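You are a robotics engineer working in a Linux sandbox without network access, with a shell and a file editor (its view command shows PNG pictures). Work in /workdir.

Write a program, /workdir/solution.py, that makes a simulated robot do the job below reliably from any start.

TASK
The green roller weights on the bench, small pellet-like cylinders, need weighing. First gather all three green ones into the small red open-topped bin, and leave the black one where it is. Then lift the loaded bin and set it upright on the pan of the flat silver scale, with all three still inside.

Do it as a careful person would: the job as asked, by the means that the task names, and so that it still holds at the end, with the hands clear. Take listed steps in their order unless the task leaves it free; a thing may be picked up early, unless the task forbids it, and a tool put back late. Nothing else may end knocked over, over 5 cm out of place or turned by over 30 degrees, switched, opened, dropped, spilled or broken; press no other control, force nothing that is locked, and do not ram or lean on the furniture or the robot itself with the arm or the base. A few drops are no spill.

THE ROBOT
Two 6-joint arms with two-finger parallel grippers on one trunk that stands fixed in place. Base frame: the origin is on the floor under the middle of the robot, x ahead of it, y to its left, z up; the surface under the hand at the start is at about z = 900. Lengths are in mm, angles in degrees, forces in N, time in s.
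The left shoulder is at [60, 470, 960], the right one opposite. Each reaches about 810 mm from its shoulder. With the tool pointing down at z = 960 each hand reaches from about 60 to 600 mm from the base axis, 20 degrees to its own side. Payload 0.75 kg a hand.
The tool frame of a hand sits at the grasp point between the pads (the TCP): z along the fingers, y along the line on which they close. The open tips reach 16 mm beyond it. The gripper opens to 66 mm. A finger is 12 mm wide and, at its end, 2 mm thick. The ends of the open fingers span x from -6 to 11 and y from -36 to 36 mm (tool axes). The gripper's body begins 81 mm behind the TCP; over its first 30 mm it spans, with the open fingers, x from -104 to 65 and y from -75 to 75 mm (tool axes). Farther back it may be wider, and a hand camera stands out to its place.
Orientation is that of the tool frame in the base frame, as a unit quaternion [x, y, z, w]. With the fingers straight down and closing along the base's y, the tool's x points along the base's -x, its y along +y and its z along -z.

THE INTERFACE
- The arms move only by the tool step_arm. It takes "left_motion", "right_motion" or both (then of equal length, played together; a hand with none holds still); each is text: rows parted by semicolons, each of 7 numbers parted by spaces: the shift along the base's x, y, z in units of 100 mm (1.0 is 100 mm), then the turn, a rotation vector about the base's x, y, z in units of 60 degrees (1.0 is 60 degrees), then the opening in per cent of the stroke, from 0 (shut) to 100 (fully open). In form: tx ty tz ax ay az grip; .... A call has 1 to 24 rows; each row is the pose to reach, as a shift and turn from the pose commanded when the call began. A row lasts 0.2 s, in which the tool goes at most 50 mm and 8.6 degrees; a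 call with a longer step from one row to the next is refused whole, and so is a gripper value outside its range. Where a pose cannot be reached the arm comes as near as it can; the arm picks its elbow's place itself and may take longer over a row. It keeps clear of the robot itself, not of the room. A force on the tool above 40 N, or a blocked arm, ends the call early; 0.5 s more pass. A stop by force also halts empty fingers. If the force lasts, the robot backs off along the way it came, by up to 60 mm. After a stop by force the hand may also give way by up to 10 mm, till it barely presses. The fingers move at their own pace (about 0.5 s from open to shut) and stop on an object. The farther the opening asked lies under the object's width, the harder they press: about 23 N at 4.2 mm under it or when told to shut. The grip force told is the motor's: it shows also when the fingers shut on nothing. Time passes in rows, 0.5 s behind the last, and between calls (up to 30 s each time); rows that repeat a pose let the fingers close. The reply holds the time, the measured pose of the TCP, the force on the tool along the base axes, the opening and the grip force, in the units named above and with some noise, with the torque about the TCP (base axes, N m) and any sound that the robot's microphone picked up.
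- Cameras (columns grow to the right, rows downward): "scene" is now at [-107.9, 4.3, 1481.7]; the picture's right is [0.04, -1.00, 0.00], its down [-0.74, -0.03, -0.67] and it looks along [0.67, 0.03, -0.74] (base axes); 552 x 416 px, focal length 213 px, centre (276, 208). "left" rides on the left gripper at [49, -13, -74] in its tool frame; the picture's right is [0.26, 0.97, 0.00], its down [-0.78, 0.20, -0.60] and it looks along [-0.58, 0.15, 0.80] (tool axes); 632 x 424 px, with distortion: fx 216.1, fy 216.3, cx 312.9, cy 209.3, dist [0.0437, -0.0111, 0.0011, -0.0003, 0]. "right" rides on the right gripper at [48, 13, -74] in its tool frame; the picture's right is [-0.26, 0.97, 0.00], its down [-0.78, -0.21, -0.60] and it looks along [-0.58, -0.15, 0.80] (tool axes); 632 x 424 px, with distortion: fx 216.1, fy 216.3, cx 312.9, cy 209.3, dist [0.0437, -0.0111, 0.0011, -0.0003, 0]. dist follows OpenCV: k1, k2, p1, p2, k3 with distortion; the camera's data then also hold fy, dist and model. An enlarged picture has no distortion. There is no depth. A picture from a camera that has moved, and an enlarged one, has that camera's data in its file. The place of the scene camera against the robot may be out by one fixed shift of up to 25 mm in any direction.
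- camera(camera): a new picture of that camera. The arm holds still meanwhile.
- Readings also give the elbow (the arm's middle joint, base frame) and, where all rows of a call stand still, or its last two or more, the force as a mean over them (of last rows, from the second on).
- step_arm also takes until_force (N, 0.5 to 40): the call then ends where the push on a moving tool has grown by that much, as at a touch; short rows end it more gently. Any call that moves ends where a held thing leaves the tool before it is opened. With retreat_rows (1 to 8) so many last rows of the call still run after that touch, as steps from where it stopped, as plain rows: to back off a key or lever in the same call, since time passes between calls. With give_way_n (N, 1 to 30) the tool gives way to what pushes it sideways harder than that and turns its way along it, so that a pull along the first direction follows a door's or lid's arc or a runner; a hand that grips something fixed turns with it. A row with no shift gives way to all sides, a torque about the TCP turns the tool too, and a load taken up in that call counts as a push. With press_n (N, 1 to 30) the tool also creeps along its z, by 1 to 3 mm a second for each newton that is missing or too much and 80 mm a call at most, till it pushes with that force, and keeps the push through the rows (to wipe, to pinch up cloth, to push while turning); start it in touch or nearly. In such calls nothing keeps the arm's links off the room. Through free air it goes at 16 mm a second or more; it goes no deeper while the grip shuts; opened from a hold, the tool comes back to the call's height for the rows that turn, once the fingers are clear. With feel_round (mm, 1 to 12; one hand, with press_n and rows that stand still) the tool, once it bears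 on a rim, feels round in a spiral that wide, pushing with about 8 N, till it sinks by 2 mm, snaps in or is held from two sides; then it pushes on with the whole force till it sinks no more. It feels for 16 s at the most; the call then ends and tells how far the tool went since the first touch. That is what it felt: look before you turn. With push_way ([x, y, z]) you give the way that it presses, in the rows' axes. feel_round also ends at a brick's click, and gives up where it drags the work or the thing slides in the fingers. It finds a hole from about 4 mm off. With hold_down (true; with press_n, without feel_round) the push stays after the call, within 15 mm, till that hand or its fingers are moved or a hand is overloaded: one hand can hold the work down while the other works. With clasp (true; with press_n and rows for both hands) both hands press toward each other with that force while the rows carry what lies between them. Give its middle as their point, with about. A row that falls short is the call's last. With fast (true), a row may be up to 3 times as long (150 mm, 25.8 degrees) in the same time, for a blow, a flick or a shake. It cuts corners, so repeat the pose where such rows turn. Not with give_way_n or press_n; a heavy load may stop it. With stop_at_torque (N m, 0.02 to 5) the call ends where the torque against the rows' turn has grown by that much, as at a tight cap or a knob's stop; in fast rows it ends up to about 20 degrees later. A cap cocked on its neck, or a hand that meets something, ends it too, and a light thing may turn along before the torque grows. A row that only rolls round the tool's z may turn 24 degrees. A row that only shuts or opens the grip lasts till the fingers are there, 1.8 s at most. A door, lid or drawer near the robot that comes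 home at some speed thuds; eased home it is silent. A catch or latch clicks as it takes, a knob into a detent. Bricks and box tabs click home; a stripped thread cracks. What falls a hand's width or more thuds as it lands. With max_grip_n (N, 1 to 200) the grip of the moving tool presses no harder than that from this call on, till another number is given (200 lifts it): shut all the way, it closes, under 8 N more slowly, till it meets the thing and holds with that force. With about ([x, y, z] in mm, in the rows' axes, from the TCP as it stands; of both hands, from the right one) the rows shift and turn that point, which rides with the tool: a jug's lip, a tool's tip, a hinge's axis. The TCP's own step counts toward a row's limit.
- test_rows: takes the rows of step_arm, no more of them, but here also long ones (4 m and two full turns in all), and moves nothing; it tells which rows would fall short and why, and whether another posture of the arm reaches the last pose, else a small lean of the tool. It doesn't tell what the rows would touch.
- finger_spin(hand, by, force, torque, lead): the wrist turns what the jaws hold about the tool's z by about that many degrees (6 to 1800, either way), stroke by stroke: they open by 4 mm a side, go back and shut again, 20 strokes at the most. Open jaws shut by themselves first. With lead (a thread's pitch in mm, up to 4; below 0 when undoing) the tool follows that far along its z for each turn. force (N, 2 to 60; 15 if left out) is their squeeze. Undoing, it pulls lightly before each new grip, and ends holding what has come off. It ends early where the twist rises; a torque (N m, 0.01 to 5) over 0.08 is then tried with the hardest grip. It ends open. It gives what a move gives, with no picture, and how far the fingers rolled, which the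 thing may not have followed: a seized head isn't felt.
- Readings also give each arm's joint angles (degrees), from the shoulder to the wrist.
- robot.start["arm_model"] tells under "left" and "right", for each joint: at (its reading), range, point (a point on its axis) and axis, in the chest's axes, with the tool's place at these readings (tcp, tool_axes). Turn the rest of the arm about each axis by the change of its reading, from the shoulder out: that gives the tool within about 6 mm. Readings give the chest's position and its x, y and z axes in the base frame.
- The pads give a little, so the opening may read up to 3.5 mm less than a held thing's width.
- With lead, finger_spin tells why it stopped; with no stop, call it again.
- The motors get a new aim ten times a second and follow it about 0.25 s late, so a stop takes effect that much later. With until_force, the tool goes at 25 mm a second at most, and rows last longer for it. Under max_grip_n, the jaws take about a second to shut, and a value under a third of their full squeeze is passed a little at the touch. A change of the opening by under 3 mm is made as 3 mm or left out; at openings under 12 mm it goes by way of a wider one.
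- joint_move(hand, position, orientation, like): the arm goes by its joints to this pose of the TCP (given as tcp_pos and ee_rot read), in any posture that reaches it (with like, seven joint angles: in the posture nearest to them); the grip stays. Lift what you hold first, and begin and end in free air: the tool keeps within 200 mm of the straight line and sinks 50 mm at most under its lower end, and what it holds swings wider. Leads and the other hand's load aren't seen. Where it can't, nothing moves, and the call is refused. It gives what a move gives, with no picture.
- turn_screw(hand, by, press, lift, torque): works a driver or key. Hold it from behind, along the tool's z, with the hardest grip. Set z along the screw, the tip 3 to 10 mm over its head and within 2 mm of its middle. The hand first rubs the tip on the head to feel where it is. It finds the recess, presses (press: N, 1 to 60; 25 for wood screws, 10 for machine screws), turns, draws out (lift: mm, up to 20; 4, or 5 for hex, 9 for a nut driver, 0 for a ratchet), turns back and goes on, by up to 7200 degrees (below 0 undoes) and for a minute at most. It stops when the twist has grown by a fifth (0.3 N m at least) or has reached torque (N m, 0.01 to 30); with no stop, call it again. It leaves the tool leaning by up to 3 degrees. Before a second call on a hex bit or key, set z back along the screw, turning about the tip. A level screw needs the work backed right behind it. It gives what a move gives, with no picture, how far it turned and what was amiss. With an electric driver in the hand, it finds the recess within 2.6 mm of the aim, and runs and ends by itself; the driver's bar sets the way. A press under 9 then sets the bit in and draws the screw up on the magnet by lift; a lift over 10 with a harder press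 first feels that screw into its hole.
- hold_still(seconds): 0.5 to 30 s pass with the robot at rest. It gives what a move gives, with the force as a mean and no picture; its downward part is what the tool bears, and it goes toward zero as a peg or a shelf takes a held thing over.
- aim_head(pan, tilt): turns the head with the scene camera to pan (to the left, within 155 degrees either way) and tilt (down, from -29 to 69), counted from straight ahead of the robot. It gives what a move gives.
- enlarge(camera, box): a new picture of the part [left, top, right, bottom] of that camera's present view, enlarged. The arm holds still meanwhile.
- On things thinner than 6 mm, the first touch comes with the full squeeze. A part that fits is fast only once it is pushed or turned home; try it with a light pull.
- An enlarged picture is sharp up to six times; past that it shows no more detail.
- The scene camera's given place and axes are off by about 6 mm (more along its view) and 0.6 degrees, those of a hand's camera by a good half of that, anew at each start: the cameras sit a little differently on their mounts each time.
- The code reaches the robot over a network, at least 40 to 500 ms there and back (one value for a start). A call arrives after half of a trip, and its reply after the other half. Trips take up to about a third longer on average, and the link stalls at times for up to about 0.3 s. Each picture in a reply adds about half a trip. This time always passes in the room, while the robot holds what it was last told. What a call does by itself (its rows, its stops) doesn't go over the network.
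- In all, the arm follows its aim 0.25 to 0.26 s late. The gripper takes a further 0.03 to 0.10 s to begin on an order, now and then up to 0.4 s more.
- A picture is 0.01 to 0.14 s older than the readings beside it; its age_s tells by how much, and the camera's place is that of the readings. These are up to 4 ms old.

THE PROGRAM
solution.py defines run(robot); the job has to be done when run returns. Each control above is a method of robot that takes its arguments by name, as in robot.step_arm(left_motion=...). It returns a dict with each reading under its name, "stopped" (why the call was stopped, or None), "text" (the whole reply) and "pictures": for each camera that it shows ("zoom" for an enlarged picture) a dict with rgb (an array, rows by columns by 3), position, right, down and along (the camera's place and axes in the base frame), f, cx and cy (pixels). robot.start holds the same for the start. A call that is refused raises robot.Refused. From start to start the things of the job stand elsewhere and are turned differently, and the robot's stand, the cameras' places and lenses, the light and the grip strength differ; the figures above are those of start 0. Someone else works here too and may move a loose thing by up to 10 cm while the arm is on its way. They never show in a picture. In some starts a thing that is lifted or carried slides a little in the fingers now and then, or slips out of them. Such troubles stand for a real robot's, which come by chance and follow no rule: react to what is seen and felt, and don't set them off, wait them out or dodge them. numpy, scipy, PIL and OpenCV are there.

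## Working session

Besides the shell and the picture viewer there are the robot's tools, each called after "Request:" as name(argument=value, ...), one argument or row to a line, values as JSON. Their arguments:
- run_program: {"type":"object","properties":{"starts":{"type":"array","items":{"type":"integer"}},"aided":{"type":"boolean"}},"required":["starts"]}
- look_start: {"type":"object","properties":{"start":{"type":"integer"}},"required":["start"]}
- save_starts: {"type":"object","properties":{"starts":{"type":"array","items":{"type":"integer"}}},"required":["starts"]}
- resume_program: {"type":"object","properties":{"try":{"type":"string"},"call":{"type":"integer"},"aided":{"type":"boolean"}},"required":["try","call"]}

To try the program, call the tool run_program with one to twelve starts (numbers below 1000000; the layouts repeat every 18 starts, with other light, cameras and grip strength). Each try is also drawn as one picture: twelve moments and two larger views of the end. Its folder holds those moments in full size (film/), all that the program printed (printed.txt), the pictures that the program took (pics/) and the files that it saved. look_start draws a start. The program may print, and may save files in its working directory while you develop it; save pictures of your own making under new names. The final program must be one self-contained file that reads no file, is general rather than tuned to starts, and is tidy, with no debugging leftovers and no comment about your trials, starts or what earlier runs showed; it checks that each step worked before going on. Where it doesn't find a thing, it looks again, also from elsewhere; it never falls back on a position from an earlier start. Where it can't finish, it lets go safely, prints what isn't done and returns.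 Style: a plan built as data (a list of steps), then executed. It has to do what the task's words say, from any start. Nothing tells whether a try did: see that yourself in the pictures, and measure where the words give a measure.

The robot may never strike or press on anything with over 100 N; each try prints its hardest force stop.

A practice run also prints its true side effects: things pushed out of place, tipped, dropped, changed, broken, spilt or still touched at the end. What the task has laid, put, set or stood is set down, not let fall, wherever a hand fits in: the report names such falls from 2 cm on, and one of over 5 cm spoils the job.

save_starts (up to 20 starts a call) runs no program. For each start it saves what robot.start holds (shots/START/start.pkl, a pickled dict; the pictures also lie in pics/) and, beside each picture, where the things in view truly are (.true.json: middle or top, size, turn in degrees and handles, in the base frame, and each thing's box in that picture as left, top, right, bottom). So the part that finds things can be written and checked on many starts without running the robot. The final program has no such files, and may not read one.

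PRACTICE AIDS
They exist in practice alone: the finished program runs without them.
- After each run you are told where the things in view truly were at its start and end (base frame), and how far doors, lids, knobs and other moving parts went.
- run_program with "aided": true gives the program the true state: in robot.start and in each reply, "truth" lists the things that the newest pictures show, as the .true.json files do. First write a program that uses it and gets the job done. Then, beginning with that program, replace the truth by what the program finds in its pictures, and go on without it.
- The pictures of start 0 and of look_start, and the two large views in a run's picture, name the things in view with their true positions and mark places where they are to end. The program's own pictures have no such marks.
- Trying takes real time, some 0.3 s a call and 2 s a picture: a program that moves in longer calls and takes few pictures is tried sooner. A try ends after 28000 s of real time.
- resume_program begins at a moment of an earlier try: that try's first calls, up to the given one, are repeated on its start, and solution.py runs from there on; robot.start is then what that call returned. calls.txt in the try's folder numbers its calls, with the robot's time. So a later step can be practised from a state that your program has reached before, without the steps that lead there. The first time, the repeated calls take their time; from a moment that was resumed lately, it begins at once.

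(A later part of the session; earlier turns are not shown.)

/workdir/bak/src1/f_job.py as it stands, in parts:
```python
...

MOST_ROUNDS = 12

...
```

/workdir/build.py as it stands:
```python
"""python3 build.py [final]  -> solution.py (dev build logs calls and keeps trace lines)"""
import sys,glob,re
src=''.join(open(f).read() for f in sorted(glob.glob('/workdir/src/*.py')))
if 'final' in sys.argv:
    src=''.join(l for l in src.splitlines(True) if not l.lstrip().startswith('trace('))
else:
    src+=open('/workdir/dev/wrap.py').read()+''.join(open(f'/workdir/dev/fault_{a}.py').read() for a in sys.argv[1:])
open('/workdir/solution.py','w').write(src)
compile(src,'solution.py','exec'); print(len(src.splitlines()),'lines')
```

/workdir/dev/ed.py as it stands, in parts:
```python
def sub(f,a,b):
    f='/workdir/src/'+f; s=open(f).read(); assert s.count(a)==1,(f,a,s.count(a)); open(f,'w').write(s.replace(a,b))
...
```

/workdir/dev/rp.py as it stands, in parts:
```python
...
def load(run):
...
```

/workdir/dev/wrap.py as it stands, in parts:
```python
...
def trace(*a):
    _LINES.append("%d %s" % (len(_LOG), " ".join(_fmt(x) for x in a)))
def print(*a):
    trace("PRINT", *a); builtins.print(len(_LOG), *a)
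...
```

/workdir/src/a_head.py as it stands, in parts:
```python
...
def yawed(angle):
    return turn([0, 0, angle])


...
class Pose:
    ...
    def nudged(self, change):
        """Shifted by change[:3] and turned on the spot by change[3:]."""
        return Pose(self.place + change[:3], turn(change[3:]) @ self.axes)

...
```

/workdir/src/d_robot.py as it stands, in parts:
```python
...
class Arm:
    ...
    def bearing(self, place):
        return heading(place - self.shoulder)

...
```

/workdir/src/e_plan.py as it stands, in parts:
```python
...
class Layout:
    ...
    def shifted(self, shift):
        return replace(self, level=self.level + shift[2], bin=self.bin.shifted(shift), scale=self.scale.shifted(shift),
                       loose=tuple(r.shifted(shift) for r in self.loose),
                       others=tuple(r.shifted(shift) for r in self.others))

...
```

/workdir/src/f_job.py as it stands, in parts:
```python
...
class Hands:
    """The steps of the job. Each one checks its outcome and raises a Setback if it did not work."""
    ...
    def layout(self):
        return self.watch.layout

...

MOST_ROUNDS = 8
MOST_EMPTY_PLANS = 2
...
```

```bash
cd /workdir && sed -n 1,62p src/e_plan.py; cat dev/wrap.py dev/fault_drop.py dev/ed.py dev/rp.py
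```

```text
# ---------------------------------------------------------------- the bench and what fits on it

MAP_CELL = 4.0
MAP_XS, MAP_YS = np.arange(180, 860, MAP_CELL), np.arange(-640, 640, MAP_CELL)
RELEASE_OPENING, WALL_OPENING = 31.0, 25.0
WALL_DEPTHS = (38.0, 33.0, 28.0, 25.0, 22.0)  # of the fingertips under the bin's rim
BIN_LIFT = 45.0  # of the carried bin over the bench
SHORT_OF_FLOOR = (7.0, 14.0)  # where the fingers do not fit down to the bin's floor, they let go this far above it


@dataclass(frozen=True, eq=False)
class Load:
    """What a hand holds: its shape, where it was taken from, and its pose in the tool frame then and now."""
    shape: list
    origin: Pose
    first_hold: Pose
    hold: Pose

    def lowest(self, tool):
        return (tool @ self.hold).to_base(np.concatenate(self.shape))[:, 2].min()

    def tool_at(self, goal):
        """The tool pose that sets it down at the goal; a swing about the pads comes out as it lands."""
        axes = goal.axes @ self.first_hold.axes.T
        return Pose(goal.to_base(self.hold.to_own(PAD)) - axes @ PAD, axes)


@dataclass(frozen=True, eq=False)
class Layout:
    """Where things stand. `stowed` counts in the bin's frame; `room` is the distance to the nearest thing or edge."""
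    level: float
    bin: Pose
    scale: Pose
    loose: tuple = ()
    stowed: tuple = ()
    others: tuple = ()
    room: np.ndarray = None

    def shifted(self, shift):
        return replace(self, level=self.level + shift[2], bin=self.bin.shifted(shift), scale=self.scale.shifted(shift),
                       loose=tuple(r.shifted(shift) for r in self.loose),
                       others=tuple(r.shifted(shift) for r in self.others))

    def without(self, roller):
        return replace(self, loose=tuple(r for r in self.loose if apart(r.place, roller.place) > 15))

    @property
    def pan(self):
        return self.scale @ Pose(np.array([PAN_OFFSET, 0, 0]))

    def in_bin(self, spot):
        return bool(np.all(abs(self.bin.to_own(spot)[:2]) < [BIN_HALF_WIDTH, BIN_HALF_DEPTH]))

    def bin_between(self, a, b):
        half = np.array([BIN_HALF_WIDTH, BIN_HALF_DEPTH, BIN_HEIGHT / 2])
        return bool(np.all(abs(self.bin.to_own(np.linspace(a, b, 20)) - half * UP) < half, axis=1).any())

    def floor_at(self, spot):
        if spot is None:
            return self.level


# ---- development wrapper
import pickle, traceback, builtins
_LINES, _LOG = [], []
def _fmt(x):
    if isinstance(x, (np.ndarray, list)): return "[" + " ".join("%.1f" % v if abs(v) > 1 else "%.2f" % v for v in np.ravel(x)) + "]"
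    if isinstance(x, tuple): return "(" + " ".join(_fmt(v) for v in x) + ")"
    if isinstance(x, (float, np.floating)): return "%.2f" % x
    return str(x)
def trace(*a):
    _LINES.append("%d %s" % (len(_LOG), " ".join(_fmt(x) for x in a)))
def print(*a):
    trace("PRINT", *a); builtins.print(len(_LOG), *a)
class _Rec:
    def __init__(s, r): s.r, s.start, s.Refused = r, r.start, r.Refused
    def __getattr__(s, n):
        def f(**k):
            try: r = getattr(s.r, n)(**k)
            except s.Refused as e:
                _LOG.append((n, k, str(e))); raise
            _LOG.append((n, k, {**r, "pictures": {c: {a: b for a, b in p.items() if a != "rgb"} for c, p in r.get("pictures", {}).items()}}))
            return r
        return f
_run = run
def run(robot):
    try: _run(_Rec(robot))
    except Exception:
        print(traceback.format_exc()[-600:])
    finally:
        if type(robot).__name__ != "Replay":
            open("trace.txt", "w").write("\n".join(_LINES) + "\n"); pickle.dump((robot.start, _LOG), open("log.pkl", "wb"))


# ---- practice-only fault injection: lose the first roller on its way, and the bin on its way
_F = {"roller": 1, "bin": 1}
_travel, _check = Arm.travel, Hands.check_bin_held
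def _lose(arm):
    arm.set_fingers(45); arm.set_fingers(0); trace("FAULT lost; width", arm.width, arm.pose.place)
def _travel2(self, goal):
    if self.load is not None and self.load.shape is ROLLER and _F["roller"]:
        _F["roller"] -= 1
        mid = self.between(self.pose, goal, 0.25)
        self.move(self.within_reach(Pose(mid.place, turn(-25 * yawed(self.bearing(mid.place))[:, 1]) @ mid.axes))); _lose(self)
    _travel(self, goal)
def _check2(self, arm):
    if arm.load is not None and _F["bin"] and apart((arm.pose @ arm.load.hold).place, arm.load.origin.place) > 30:
        _F["bin"] -= 1; _lose(arm)
    _check(self, arm)
Arm.travel, Hands.check_bin_held = _travel2, _check2
def sub(f,a,b):
    f='/workdir/src/'+f; s=open(f).read(); assert s.count(a)==1,(f,a,s.count(a)); open(f,'w').write(s.replace(a,b))
def span(f,a,z,b):
    "replace from a up to (not including) z"
    f='/workdir/src/'+f; s=open(f).read(); assert s.count(a)==1,(f,a,s.count(a)); i=s.index(a); j=s.index(z,i+1); open(f,'w').write(s[:i]+b+s[j:])
"""helpers: load(run) -> start, log (1-based list with rgb filled); pic(run, call) -> file; Replay robot"""
import pickle,glob,os,re,sys,numpy as np,cv2
sys.path.insert(0,'/workdir')
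def files(run):
    fs=[f for f in glob.glob(f'/workdir/runs/{run}/pics/*.png') if not os.path.basename(f).startswith('000')]
    return sorted(fs,key=lambda f:int(os.path.basename(f).split('_')[0]))
_C={}
def load(run):
    if run not in _C:
        start,log=pickle.load(open(f'/workdir/runs/{run}/log.pkl','rb')); fs=iter(files(run)); names={}
        for i,(n,k,r) in enumerate(log):
            if isinstance(r,dict):
                for c,p in r['pictures'].items():
                    f=next(fs); assert f.endswith(c+'.png'),(f,c); names[i+1]=f
                    p['rgb']=cv2.imread(f)[...,::-1].copy()
        _C[run]=(start,[None]+log,names)
    return _C[run]
def pic(run,call): return load(run)[2][call]
class Done(BaseException): pass
class Replay:
    class Refused(Exception): pass
    def __init__(s,run,upto=10**9): s.start,s.log,_=load(run); s.i=0; s.upto=min(upto,len(s.log)-1)
    def __getattr__(s,n):
        def f(**k):
            s.i+=1
            if s.i>s.upto or s.log[s.i][0]!=n: raise Done(s.i)
            r=s.log[s.i][2]
            if isinstance(r,str): raise s.Refused(r)
            return r
        return f
def source(): return ''.join(open(f).read() for f in sorted(glob.glob('/workdir/src/*.py')))+open('/workdir/dev/wrap.py').read()
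if __name__=='__main__':
    from montage import montage
    out,cols,scale=sys.argv[1:4]
    montage([pic(a.split(':')[0],int(c)) for a in sys.argv[4:] for c in a.split(':')[1].split(',')],out,int(cols),float(scale))
```

```bash
cd /workdir && ls runs | tail -30; ls runs/010_start62 | head -20; cat runs/010_start62/printed.txt | head -40
```

```text
007_start24
007_start25
007_start27
007_start31
008_start36
008_start38
008_start40
008_start41
008_start44
008_start46
008_start47
008_start48
008_start50
008_start51
008_start52
008_start53
009_start41
009_start50
009_start55
009_start57
009_start60
009_start61
009_start63
009_start67
010_start54
010_start56
010_start58
010_start62
010_start66
010_start68
calls.txt
film
film.png
log.pkl
pics
printed.txt
solution.py
trace.txt
53 set it into the bin: the fingers do not hold the roller
213 Done: the bin stands on the pan with the three green rollers.
```

```bash
cd /workdir && grep -v "    move" runs/010_start62/trace.txt | tail -60
```

```text
100   hand roller right [344.4 -203.4 905.8] [-0.07 0.00 0.43] [3.4 -0.19 12.9] False
101   gripped 21.30 [3.4 -0.00 12.9]
103 leave it for the other hand
109 pick up a roller
110   pick merit 10.00
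112   hand roller left [348.4 -41.2 906.6] [0.41 -1.2 -1.1] [-3.8 -4.1 98.7] False
114   hand roller left [348.3 -40.6 907.5] [-0.12 0.58 0.86] [5.3 2.6 67.6] False
117   hand roller left [348.2 -40.0 907.6] [-0.09 0.61 0.16] [4.9 0.83 33.4] False
119   hand roller left [348.2 -39.6 908.4] [0.01 0.45 0.80] [3.8 -1.1 12.4] False
120   gripped 21.60 [3.8 -0.00 12.4]
122 set it into the bin
122   slot 5.30 [4.0 -18.0 12.0] 20.00 0.10
124   hand bin left [441.4 71.7 1003.1] [449.5 39.3 898.3] [-0.19 0.70 0.70] [0.20 -0.73 0.08] 0.98
126   hand bin left [448.6 68.7 983.9] [448.8 40.2 898.7] [-0.65 0.99 0.41] [-0.32 -0.43 0.03] 0.98
134   hand bin left [434.7 58.2 1030.7] [446.9 35.4 897.8] [-1.9 -4.9 -0.94] [0.39 -0.44 -0.24] 0.97
134   hand greens ([462.2 49.2 909.8] 0.57 False True) ([461.0 15.4 909.8] 0.62 False True)
134 pick up a far roller
135   pick merit 10.00
137   hand roller right [507.4 -204.2 903.2] [-2.9 -3.1 -4.4] [5.2 -0.29 99.2] False
139   hand roller right [506.9 -204.2 904.1] [-0.51 0.05 0.92] [5.1 -0.01 67.9] False
141   hand roller right [506.3 -204.4 905.1] [-0.57 -0.25 0.92] [4.1 0.13 35.4] False
143   hand roller right [506.1 -204.5 905.4] [-0.28 -0.12 0.35] [4.1 0.08 11.4] False
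144   gripped 22.10 [4.1 0.00 11.4]
146 leave it for the other hand
152 pick up a roller
153   pick merit 10.00
155   hand roller left [350.4 -42.0 905.9] [2.4 -2.0 -1.8] [-4.4 -1.9 98.5] False
157   hand roller left [350.5 -41.1 907.0] [0.11 0.85 1.2] [7.1 1.1 67.6] False
160   hand roller left [350.1 -39.7 908.0] [-0.36 1.4 0.92] [4.0 1.6 32.9] False
163   hand roller left [350.1 -39.2 908.5] [-0.01 0.53 0.53] [4.4 -0.56 12.1] False
164   gripped 22.10 [4.4 -0.00 12.1]
166 set it into the bin
166   slot 1.30 [24.0 10.0 20.9] 10.00 10.31
168   hand bin left [423.1 60.3 1001.8] [446.7 35.1 898.4] [-0.21 -0.26 0.59] [-0.95 -0.26 -0.32] 0.96
170   hand bin left [423.5 61.1 996.8] [446.2 35.6 898.8] [-0.45 0.52 0.42] [-0.97 0.01 0.36] 0.95
178   hand bin left [432.1 56.5 1033.0] [446.9 35.5 897.7] [0.66 -0.12 -1.1] [0.27 -0.34 -0.06] 0.96
178   hand greens ([427.2 53.2 909.7] 0.69 False True) ([462.0 49.2 909.7] 0.58 False True) ([461.8 15.4 909.7] 0.64 False True)
178 lift the bin
178   grip 1.86 [0.00 51.0 14.0] 15.00
180   hand bin left [392.8 31.3 1013.9] [447.9 33.6 898.0] [0.99 -1.9 0.24] [-0.32 0.00 -0.68] 0.96
183   hand bin left [395.1 23.6 974.2] [446.2 35.9 899.7] [-1.6 2.3 1.7] [0.00 0.02 0.12] 0.94
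185   gripped 2.20
187   held bin [447.1 35.0 942.1] [0.27 -0.55 0.41] 0.08 37.56 0.93
187 set it on the pan
190 FAULT lost; width 2.00 [389.4 76.9 979.0]
191   held bin [439.1 88.5 917.4] [1.4 -4.2 -30.1] 0.17 7.02 0.91
194   held bin [435.1 150.5 930.0] [0.79 -3.9 -44.7] 0.16 -7.57 0.92
197   held bin [429.1 207.4 945.5] [0.63 -4.8 -45.6] 0.71 -8.48 0.92
198   scale again [-1.6 -0.10 0.00] 0.01 23071
200   held bin [424.9 210.6 929.4] [0.28 -4.5 -45.7] 0.12 -8.59 0.92
206   hand bin left [434.5 201.4 1051.4] [427.1 210.8 915.0] [0.61 1.7 -1.7] [-0.11 0.13 0.16] 0.97
206   hand greens ([441.9 181.9 927.0] 0.74 False True) ([421.0 173.9 927.0] 0.58 False True) ([390.9 173.9 927.0] 0.40 False True)
206 take stock
209   scale [405.5 205.1 916.7] [0.71 0.73]
210   scene bin [429.4 209.0 914.2] [93.0 0.43 0.98]
210   greens ([440.0 179.7 928.7] 0.36 False)
212   hand bin left [439.5 203.8 1052.4] [426.9 210.4 915.3] [-2.5 1.4 -1.4] [-0.78 0.01 -2.1] 0.97
212   hand greens ([441.4 181.9 927.3] 0.75 False True) ([421.2 173.7 927.3] 0.56 False True) ([390.9 172.8 927.3] 0.43 False True)
212 take the hands clear
213 PRINT Done: the bin stands on the pan with the three green rollers.
```

```bash
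cd /workdir && python3 dev/rp.py m1.png 2 1.0 010_start62:187,191,194,200 && python3 - <<'E'
import sys; sys.path.insert(0,'dev')
from rp import *
s,log,names=load('010_start62')
for i in range(184,206):
    n,k,r=log[i]
    print(i,n,r.get('left_tcp_pos'),r.get('left_grip_width'),r.get('left_contact_force'),r.get('stopped'), [l for l in r['text'].splitlines() if 'sound' in l.lower()])
E
```

```text
184 step_arm [402.4, 14.0, 931.3] 24.9 [3.9, -2.6, 6.7] None []
185 step_arm [402.5, 13.9, 930.8] 2.2 [4.6, -4.6, 8.1] None []
186 step_arm [402.3, 13.6, 973.3] 2.2 [0.9, 1.4, -10.2] None []
187 camera None None None None []
188 step_arm [390.5, 76.8, 977.9] 2.2 [14.7, -18.3, 1.6] None []
189 step_arm [390.6, 76.9, 979.7] 45.1 [10.3, -11.7, -0.6] None []
190 step_arm [390.3, 77.0, 980.0] 2.0 [2.7, -3.8, -0.4] None []
191 camera None None None None []
192 step_arm [392.1, 76.2, 1003.7] 2.0 [2.9, -2.5, -6.3] None []
193 step_arm [384.5, 145.0, 1007.8] 2.0 [15.2, -13.6, 2.4] None []
194 camera None None None None []
195 step_arm [384.0, 145.5, 1020.5] 2.0 [-0.4, -0.1, -9.9] None []
196 step_arm [378.1, 209.9, 1024.1] 2.0 [14.4, -10.0, 1.8] None []
197 camera None None None None []
198 enlarge None None None None []
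199 step_arm [374.8, 212.6, 1008.9] 2.0 [2.9, -0.4, 7.0] None []
200 camera None None None None []
201 step_arm [376.2, 211.4, 994.3] 2.0 [3.5, -0.7, 7.0] None []
202 step_arm [376.5, 211.4, 992.6] 24.9 [-3.7, 3.1, 0.9] None []
203 step_arm [376.4, 211.0, 1042.1] 24.9 [0.4, 0.7, -8.3] None []
204 step_arm [376.5, 210.9, 1042.6] 24.9 [1.9, 0.2, -7.7] None []
205 step_arm [434.1, 201.2, 1052.3] 24.9 [-18.0, 10.5, -9.3] None []
```

View /workdir/m1.png

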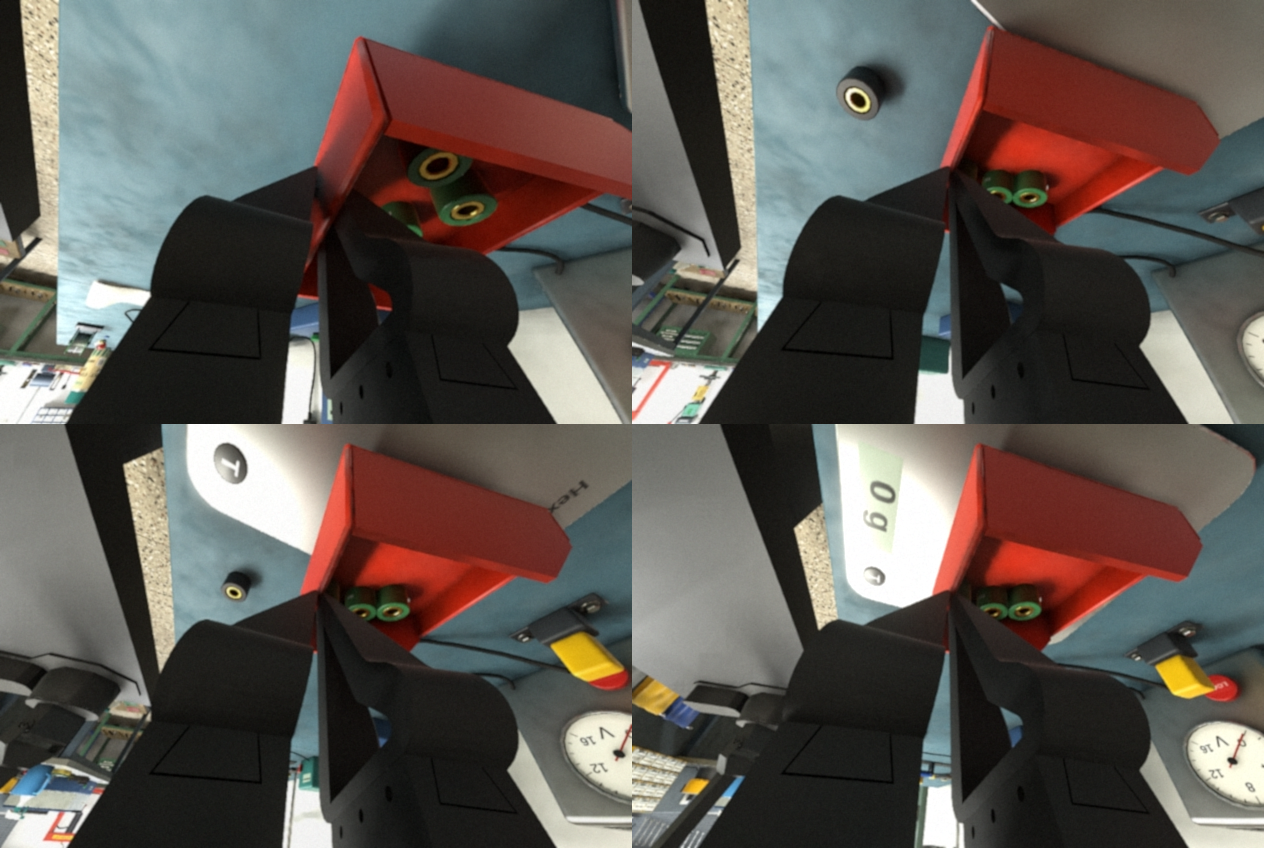

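```bash
cd /workdir && cp -r src bak/src4 && python3 - <<'E'
import sys; sys.path.insert(0,'dev')
from ed import *
sub('f_job.py','MOST_ROUNDS = 8','MOST_ROUNDS = 12')
E
cat > dev/fault_move.py <<'E'


# ---- practice-only fault injection: the remembered place of a thing is wrong, as if it had been moved
_F = {"pick": 1, "stow": 1, "lift": 1, "pan": 1}
_pick, _stow, _lift, _down = Hands.pick, Hands.stow, Hands.lift_bin, Hands.set_bin_down
def _off(arm, place, size):
    rng = np.random.default_rng(int(abs(place[0] * 100)))
    return yawed(arm.bearing(place) + rng.uniform(80, 280))[:, 0] * rng.uniform(0.35, 1) * size
def _pick2(self, arm, roller, tilt):
    if _F["pick"]:
        _F["pick"] -= 1; d = _off(arm, roller.place, 100); trace("FAULT roller", d); roller = roller.shifted(d)
    _pick(self, arm, roller, tilt)
def _stow2(self, arm):
    if _F["stow"]:
        _F["stow"] -= 1; d = _off(arm, self.layout.bin.place, 100); trace("FAULT bin", d)
        self.watch.layout = replace(self.layout, bin=self.layout.bin.nudged(np.r_[d, 0, 0, 15]))
    _stow(self, arm)
def _lift2(self, arm, goal):
    if _F["lift"]:
        _F["lift"] -= 1; d = _off(arm, self.layout.bin.place, 100); trace("FAULT bin", d)
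        self.watch.layout = replace(self.layout, bin=self.layout.bin.nudged(np.r_[d, 0, 0, -15]))
    _lift(self, arm, goal)
def _down2(self, arm, goal):
    if _F["pan"] and goal is None:
        _F["pan"] -= 1; d = _off(arm, self.layout.scale.place, 60); trace("FAULT scale", d)
        self.watch.layout = replace(self.layout, scale=self.layout.scale.shifted(d))
    _down(self, arm, goal)
Hands.pick, Hands.stow, Hands.lift_bin, Hands.set_bin_down = _pick2, _stow2, _lift2, _down2
E
python3 build.py move
```

```text
1736 lines
```

Request:
run_program(
  starts=[70,71,73,77,78,82],
)

```text
start 70: the program ran to its end; ended at 480 s after 243 calls; force stops 0; side effects: none; picture: runs/011_start70/film.png
truly, at the start (base frame, mm): sixteen gram roller weight middle [467.0, -125.0, 909.0], turned 84.0 degrees; parts bin middle [511.0, 90.0, 926.0], turned -160.0 degrees; sixteen gram roller weight middle [403.0, -66.0, 909.0], turned 41.0 degrees; sixteen gram roller weight middle [352.0, 9.0, 909.0], turned -5.0 degrees; parts scale pan top [478.0, 260.0, 918.0], turned -90.0 degrees; parts scale tare button middle [374.0, 205.0, 919.0], slid to -0.0 (shut 0.0, open 2.0); worn roller weight middle [390.0, 110.0, 909.0], turned 90.0 degrees; parts scale middle [460.0, 260.0, 909.0], turned -90.0 degrees; test plug lead middle [656.0, 117.0, 910.0]
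truly, at the end (base frame, mm): sixteen gram roller weight middle [452.0, 261.0, 930.0], turned 151.0 degrees; parts bin middle [479.0, 256.0, 944.0], turned -92.0 degrees; sixteen gram roller weight middle [480.0, 286.0, 930.0], turned 172.0 degrees; sixteen gram roller weight middle [482.0, 254.0, 930.0], turned 51.0 degrees; parts scale pan top [478.0, 260.0, 918.0], turned -90.0 degrees; parts scale tare button middle [374.0, 205.0, 919.0], slid to -0.0 (shut 0.0, open 2.0); cloth middle [434.0, -454.0, 905.0], its own corners [[475.0, -503.0, 901.0], [478.0, -497.0, 902.0], [481.0, -493.0, 903.0], [474.0, -497.0, 906.0]], 29% lying open; parts scale middle [460.0, 260.0, 909.0], turned -90.0 degrees; flat lead battery middle [470.0, 600.0, 959.0], turned -90.0 degrees; worn roller weight middle [390.0, 110.0, 909.0], turned 90.0 degrees; soldering iron lead middle [561.0, -578.0, 906.0]; charging plug lead middle [654.0, 438.0, 910.0]
truly, parts that move: parts scale tare button slides from 0 (shut) to 2 (open) mm: -0 at the start, -0 to -0 on the way, -0 at the end; load key slides from 0 (shut) to 4 (open) mm: -0 at the start, -0 to -0 on the way, -0 at the end; injector fuel head turns from 0 (shut) to 85 (open) degrees: 85 at the start, 85 to 85 on the way, 85 at the end; charger mode dial turns from 0 (shut) to 120 (open) degrees: 0 at the start, 0 to 0 on the way, 0 at the end; injector test key slides from 0 (shut) to 4 (open) mm: -0 at the start, -0 to -0 on the way, -0 at the end
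35 pick up a roller: the roller is not where it was
57 set it into the bin: the bin was moved
164 lift the bin: the bin was moved
189 set it on the pan: the scale was moved
243 Done: the bin stands on the pan with the three green rollers.

start 71: the program ran to its end; ended at 437 s after 242 calls; force stops 0; side effects: none; picture: runs/011_start71/film.png
truly, at the start (base frame, mm): sixteen gram roller weight middle [559.0, -152.0, 909.0], turned 142.0 degrees; parts bin middle [478.0, -13.0, 926.0], turned 8.0 degrees; sixteen gram roller weight middle [451.0, -178.0, 909.0], turned 46.0 degrees; sixteen gram roller weight middle [397.0, -191.0, 909.0], turned 49.0 degrees; parts scale pan top [478.0, 160.0, 918.0], turned -90.0 degrees; parts scale tare button middle [374.0, 105.0, 919.0], slid to -0.0 (shut 0.0, open 2.0); worn roller weight middle [390.0, 10.0, 909.0], turned 90.0 degrees; parts scale middle [460.0, 160.0, 909.0], turned -90.0 degrees; test plug lead middle [656.0, 17.0, 910.0]
truly, at the end (base frame, mm): sixteen gram roller weight middle [498.0, 149.0, 930.0], turned 106.0 degrees; parts bin middle [481.0, 162.0, 944.0], turned 1.0 degrees; sixteen gram roller weight middle [483.0, 183.0, 930.0], turned 84.0 degrees; sixteen gram roller weight middle [457.0, 147.0, 930.0], turned 9.0 degrees; parts scale pan top [478.0, 160.0, 918.0], turned -90.0 degrees; flat lead battery middle [470.0, 500.0, 959.0], turned -90.0 degrees; cloth middle [434.0, -554.0, 905.0], its own corners [[475.0, -603.0, 901.0], [478.0, -597.0, 902.0], [481.0, -593.0, 903.0], [474.0, -597.0, 906.0]], 29% lying open; parts scale tare button middle [374.0, 105.0, 919.0], slid to -0.0 (shut 0.0, open 2.0); parts scale middle [460.0, 160.0,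 909.0], turned -90.0 degrees; charging plug lead middle [654.0, 338.0, 910.0]; worn roller weight middle [390.0, 10.0, 909.0], turned 90.0 degrees
truly, parts that move: parts scale tare button slides from 0 (shut) to 2 (open) mm: -0 at the start, -0 to -0 on the way, -0 at the end; load key slides from 0 (shut) to 4 (open) mm: -0 at the start, -0 to -0 on the way, -0 at the end; injector fuel head turns from 0 (shut) to 85 (open) degrees: 85 at the start, 85 to 85 on the way, 85 at the end; injector test key slides from 0 (shut) to 4 (open) mm: -0 at the start, -0 to -0 on the way, -0 at the end; charger mode dial turns from 0 (shut) to 120 (open) degrees: 0 at the start, 0 to 0 on the way, 0 at the end; springs drawer slides from 0 (shut) to 115 (open) mm: -0 at the start, -0 to -0 on the way, -0 at the end
39 pick up a roller: the roller is not where it was
61 set it into the bin: the bin was moved
153 lift the bin: the bin was moved
181 set it on the pan: the scale was moved
242 Done: the bin stands on the pan with the three green rollers.

start 73: the program ran to its end; ended at 563 s after 304 calls; force stops 0; side effects: none; picture: runs/011_start73/film.png
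truly, at the start (base frame, mm): sixteen gram roller weight middle [575.0, -68.0, 909.0], turned 59.0 degrees; parts bin middle [466.0, 38.0, 926.0], turned 166.0 degrees; sixteen gram roller weight middle [373.0, -151.0, 909.0], turned 179.0 degrees; sixteen gram roller weight middle [505.0, -153.0, 909.0], turned 81.0 degrees; parts scale pan top [428.0, 210.0, 918.0], turned -90.0 degrees; parts scale tare button middle [324.0, 155.0, 919.0], slid to -0.0 (shut 0.0, open 2.0); worn roller weight middle [340.0, 60.0, 909.0], turned 90.0 degrees; parts scale middle [410.0, 210.0, 909.0], turned -90.0 degrees; test plug lead middle [606.0, 67.0, 910.0]; cloth middle [384.0, -504.0, 905.0], its own corners [[425.0, -553.0, 901.0], [428.0, -547.0, 902.0], [431.0, -543.0, 903.0], [424.0, -547.0, 906.0]], 29% lying open; test plug middle [630.0, 160.0, 942.0], turned 90.0 degrees; injector fuel head middle [735.0, -200.0, 1172.0], turned to 85.0 degrees (shut 0.0, open 85.0)
truly, at the end (base frame, mm): sixteen gram roller weight middle [423.0, 236.0, 930.0], turned -138.0 degrees; parts bin middle [430.0, 208.0, 944.0], turned -92.0 degrees; sixteen gram roller weight middle [435.0, 202.0, 930.0], turned -39.0 degrees; sixteen gram roller weight middle [392.0, 201.0, 930.0], turned 162.0 degrees; parts scale pan top [428.0, 210.0, 918.0], turned -90.0 degrees; cloth middle [384.0, -504.0, 905.0], its own corners [[425.0, -553.0, 901.0], [428.0, -547.0, 902.0], [431.0, -543.0, 903.0], [424.0, -547.0, 906.0]], 29% lying open; flat lead battery middle [420.0, 550.0, 959.0], turned -90.0 degrees; parts scale middle [410.0, 210.0, 909.0], turned -90.0 degrees; charging plug lead middle [604.0, 388.0, 910.0]; worn roller weight middle [340.0, 60.0, 909.0], turned 90.0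 degrees; charging plug middle [630.0, 480.0, 942.0], turned 90.0 degrees; soldering iron lead middle [511.0, -628.0, 906.0]; charger mode dial middle [690.0, 430.0, 969.0], turned to 0.0 degrees (shut 0.0, open 120.0)
truly, parts that move: parts scale tare button slides from 0 (shut) to 2 (open) mm: -0 at the start, -0 to -0 on the way, -0 at the end; injector fuel head turns from 0 (shut) to 85 (open) degrees: 85 at the start, 85 to 85 on the way, 85 at the end; load key slides from 0 (shut) to 4 (open) mm: -0 at the start, -0 to -0 on the way, -0 at the end; injector test key slides from 0 (shut) to 4 (open) mm: -0 at the start, -0 to -0 on the way, -0 at the end; charger mode dial turns from 0 (shut) to 120 (open) degrees: 0 at the start, 0 to 0 on the way, 0 at the end; springs drawer slides from 0 (shut) to 115 (open) mm: -0 at the start, -0 to -0 on the way, -0 at the end; oil seals drawer slides from 0 (shut) to 115 (open) mm: 0 at the start, 0 to 0 on the way, 0 at the end
40 pick up a far roller: the roller is not where it was
82 set it into the bin: the bin was moved
221 lift the bin: the bin was moved
247 set it on the pan: the scale was moved
304 Done: the bin stands on the pan with the three green rollers.

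start 77: the program ran to its end; ended at 575 s after 277 calls; force stops 6, the hardest at 40 N; side effects: none; picture: runs/011_start77/film.png
truly, at the start (base frame, mm): sixteen gram roller weight middle [501.0, -35.0, 909.0], turned -76.0 degrees; parts bin middle [438.0, 209.0, 926.0], turned 0.0 degrees; sixteen gram roller weight middle [420.0, 22.0, 909.0], turned 89.0 degrees; sixteen gram roller weight middle [459.0, 2.0, 909.0], turned 105.0 degrees; parts scale pan top [428.0, 360.0, 918.0], turned -90.0 degrees; worn roller weight middle [340.0, 210.0, 909.0], turned 90.0 degrees; parts scale tare button middle [324.0, 305.0, 919.0], slid to -0.0 (shut 0.0, open 2.0); cloth middle [384.0, -354.0, 905.0], its own corners [[425.0, -403.0, 901.0], [428.0, -397.0, 902.0], [431.0, -393.0, 903.0], [424.0, -397.0, 906.0]], 29% lying open; parts scale middle [410.0, 360.0, 909.0], turned -90.0 degrees; soldering iron lead middle [511.0, -478.0, 906.0]; soldering iron middle [597.0, -594.0, 940.0], turned -90.0 degrees; test plug lead middle [606.0, 217.0, 910.0]; test plug middle [630.0, 310.0, 942.0], turned 90.0 degrees; solder reel middle [360.0, -802.0, 937.0], turned -90.0 degrees; wire splice in its holder middle [500.0, -770.0, 935.0], turned -90.0 degrees
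truly, at the end (base frame, mm): sixteen gram roller weight middle [395.0, 371.0, 930.0], turned -10.0 degrees; parts bin middle [421.0, 364.0, 944.0], turned 1.0 degrees; sixteen gram roller weight middle [423.0, 338.0, 930.0], turned 50.0 degrees; sixteen gram roller weight middle [444.0, 369.0, 930.0], turned 172.0 degrees; parts scale pan top [428.0, 360.0, 918.0], turned -90.0 degrees; parts scale middle [410.0, 360.0, 909.0], turned -90.0 degrees; cloth middle [384.0, -354.0, 905.0], its own corners [[425.0, -403.0, 901.0], [428.0, -397.0, 902.0], [431.0, -393.0, 903.0], [424.0, -397.0, 906.0]], 29% lying open; worn roller weight middle [340.0, 210.0, 909.0], turned 90.0 degrees; soldering iron lead middle [511.0, -478.0, 906.0]; test plug middle [630.0, 310.0, 942.0], turned 90.0 degrees; flat lead battery middle [420.0, 700.0, 959.0], turned -90.0 degrees; soldering iron middle [597.0, -594.0, 940.0], turned -90.0 degrees; test plug lead middle [606.0, 217.0, 910.0]; charging plug lead middle [604.0, 538.0, 910.0]
truly, parts that move: parts scale tare button slides from 0 (shut) to 2 (open) mm: -0 at the start, -0 to -0 on the way, -0 at the end; load key slides from 0 (shut) to 4 (open) mm: -0 at the start, -0 to -0 on the way, -0 at the end; injector fuel head turns from 0 (shut) to 85 (open) degrees: 85 at the start, 85 to 85 on the way, 85 at the end; charger mode dial turns from 0 (shut) to 120 (open) degrees: 0 at the start, 0 to 0 on the way, 0 at the end; injector test key slides from 0 (shut) to 4 (open) mm: -0 at the start, -0 to -0 on the way, -0 at the end; springs drawer slides from 0 (shut) to 115 (open) mm: -0 at the start, -0 to -0 on the way, -0 at the end
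36 pick up a roller: the roller is not where it was
58 set it into the bin: the bin was moved
136 pick up a roller: the left arm was stopped: stopped in row 4 (left hand): the force on the tool passed its limit at 40 N (the readings are from after the stop); the commanded pose is now the measured one
139 set down what is held: the left arm was stopped: stopped in row 7 (left hand): the force on the tool passed its limit at 40 N (the readings are from after the stop); the commanded pose is now the measured one
180 lift the bin: the hand's camera does not find the bin
194 lift the bin: the bin was moved
223 set it on the pan: the scale was moved
277 Done: the bin stands on the pan with the three green rollers.

start 78: the program ran to its end; ended at 443 s after 231 calls; force stops 0; side effects: none; picture: runs/011_start78/film.png
truly, at the start (base frame, mm): sixteen gram roller weight middle [436.0, -181.0, 909.0], turned 39.0 degrees; parts bin middle [481.0, -20.0, 926.0], turned -101.0 degrees; sixteen gram roller weight middle [380.0, -54.0, 909.0], turned 49.0 degrees; sixteen gram roller weight middle [552.0, -152.0, 909.0], turned 75.0 degrees; parts scale pan top [478.0, 160.0, 918.0], turned -90.0 degrees; parts scale tare button middle [374.0, 105.0, 919.0], slid to -0.0 (shut 0.0, open 2.0); worn roller weight middle [390.0, 10.0, 909.0], turned 90.0 degrees; parts scale middle [460.0, 160.0, 909.0], turned -90.0 degrees; test plug lead middle [656.0, 17.0, 910.0]
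truly, at the end (base frame, mm): sixteen gram roller weight middle [508.0, 169.0, 930.0], turned 23.0 degrees; parts bin middle [481.0, 158.0, 944.0], turned -100.0 degrees; sixteen gram roller weight middle [466.0, 150.0, 930.0], turned 78.0 degrees; sixteen gram roller weight middle [473.0, 187.0, 930.0], turned 125.0 degrees; parts scale pan top [478.0, 160.0, 918.0], turned -90.0 degrees; flat lead battery middle [470.0, 500.0, 959.0], turned -90.0 degrees; cloth middle [434.0, -554.0, 905.0], its own corners [[475.0, -603.0, 901.0], [478.0, -597.0, 902.0], [481.0, -593.0, 903.0], [474.0, -597.0, 906.0]], 29% lying open; parts scale tare button middle [374.0, 105.0, 919.0], slid to -0.0 (shut 0.0, open 2.0); parts scale middle [460.0, 160.0, 909.0], turned -90.0 degrees; charging plug lead middle [654.0, 338.0, 910.0]; worn roller weight middle [390.0, 10.0, 909.0], turned 90.0 degrees
truly, parts that move: parts scale tare button slides from 0 (shut) to 2 (open) mm: -0 at the start, -0 to -0 on the way, -0 at the end; load key slides from 0 (shut) to 4 (open) mm: -0 at the start, -0 to -0 on the way, -0 at the end; charger mode dial turns from 0 (shut) to 120 (open) degrees: 0 at the start, 0 to 0 on the way, 0 at the end; injector fuel head turns from 0 (shut) to 85 (open) degrees: 85 at the start, 85 to 85 on the way, 85 at the end; injector test key slides from 0 (shut) to 4 (open) mm: -0 at the start, -0 to -0 on the way, -0 at the end; oil seals drawer slides from 0 (shut) to 115 (open) mm: 0 at the start, 0 to 0 on the way, 0 at the end
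39 pick up a roller: the roller is not where it was
61 set it into the bin: the bin was moved
149 lift the bin: the bin was moved
174 set it on the pan: the scale was moved
231 Done: the bin stands on the pan with the three green rollers.

start 82: the program ran to its end; ended at 452 s after 262 calls; force stops 0; side effects: none; picture: runs/011_start82/film.png
truly, at the start (base frame, mm): sixteen gram roller weight middle [539.0, -57.0, 909.0], turned -49.0 degrees; parts bin middle [438.0, 134.0, 926.0], turned 55.0 degrees; sixteen gram roller weight middle [350.0, 9.0, 909.0], turned 87.0 degrees; sixteen gram roller weight middle [312.0, -109.0, 909.0], turned -34.0 degrees; parts scale pan top [428.0, 310.0, 918.0], turned -90.0 degrees; parts scale tare button middle [324.0, 255.0, 919.0], slid to -0.0 (shut 0.0, open 2.0); worn roller weight middle [340.0, 160.0, 909.0], turned 90.0 degrees; cloth middle [384.0, -404.0, 905.0], its own corners [[425.0, -453.0, 901.0], [428.0, -447.0, 902.0], [431.0, -443.0, 903.0], [424.0, -447.0, 906.0]], 29% lying open; parts scale middle [410.0, 310.0, 909.0], turned -90.0 degrees; soldering iron lead middle [511.0, -528.0, 906.0]; test plug lead middle [606.0, 167.0, 910.0]; soldering iron middle [597.0, -644.0, 940.0], turned -90.0 degrees; test plug middle [630.0, 260.0, 942.0], turned 90.0 degrees
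truly, at the end (base frame, mm): sixteen gram roller weight middle [400.0, 306.0, 930.0], turned 16.0 degrees; parts bin middle [430.0, 310.0, 944.0], turned 87.0 degrees; sixteen gram roller weight middle [456.0, 308.0, 930.0], turned 143.0 degrees; sixteen gram roller weight middle [425.0, 289.0, 930.0], turned -73.0 degrees; parts scale pan top [428.0, 310.0, 918.0], turned -90.0 degrees; cloth middle [384.0, -404.0, 905.0], its own corners [[425.0, -453.0, 901.0], [428.0, -447.0, 902.0], [431.0, -443.0, 903.0], [424.0, -447.0, 906.0]], 29% lying open; parts scale middle [410.0, 310.0, 909.0], turned -90.0 degrees; worn roller weight middle [340.0, 160.0, 909.0], turned 90.0 degrees; flat lead battery middle [420.0, 650.0, 959.0], turned -90.0 degrees; soldering iron lead middle [511.0, -528.0, 906.0]; charging plug lead middle [604.0, 488.0, 910.0]; test plug middle [630.0, 260.0, 942.0], turned 90.0 degrees; soldering iron middle [597.0, -644.0, 940.0], turned -90.0 degrees; test plug lead middle [606.0, 167.0, 910.0]; charging plug middle [630.0, 580.0, 942.0], turned 90.0 degrees
truly, parts that move: parts scale tare button slides from 0 (shut) to 2 (open) mm: -0 at the start, -0 to -0 on the way, -0 at the end; load key slides from 0 (shut) to 4 (open) mm: -0 at the start, -0 to -0 on the way, -0 at the end; injector fuel head turns from 0 (shut) to 85 (open) degrees: 85 at the start, 85 to 85 on the way, 85 at the end; injector test key slides from 0 (shut) to 4 (open) mm: -0 at the start, -0 to -0 on the way, -0 at the end; charger mode dial turns from 0 (shut) to 120 (open) degrees: 0 at the start, 0 to 0 on the way, 0 at the end
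40 pick up a roller: the roller is not where it was
62 set it into the bin: the bin was moved
178 lift the bin: the bin was moved
205 set it on the pan: the scale was moved
262 Done: the bin stands on the pan with the three green rollers.
```

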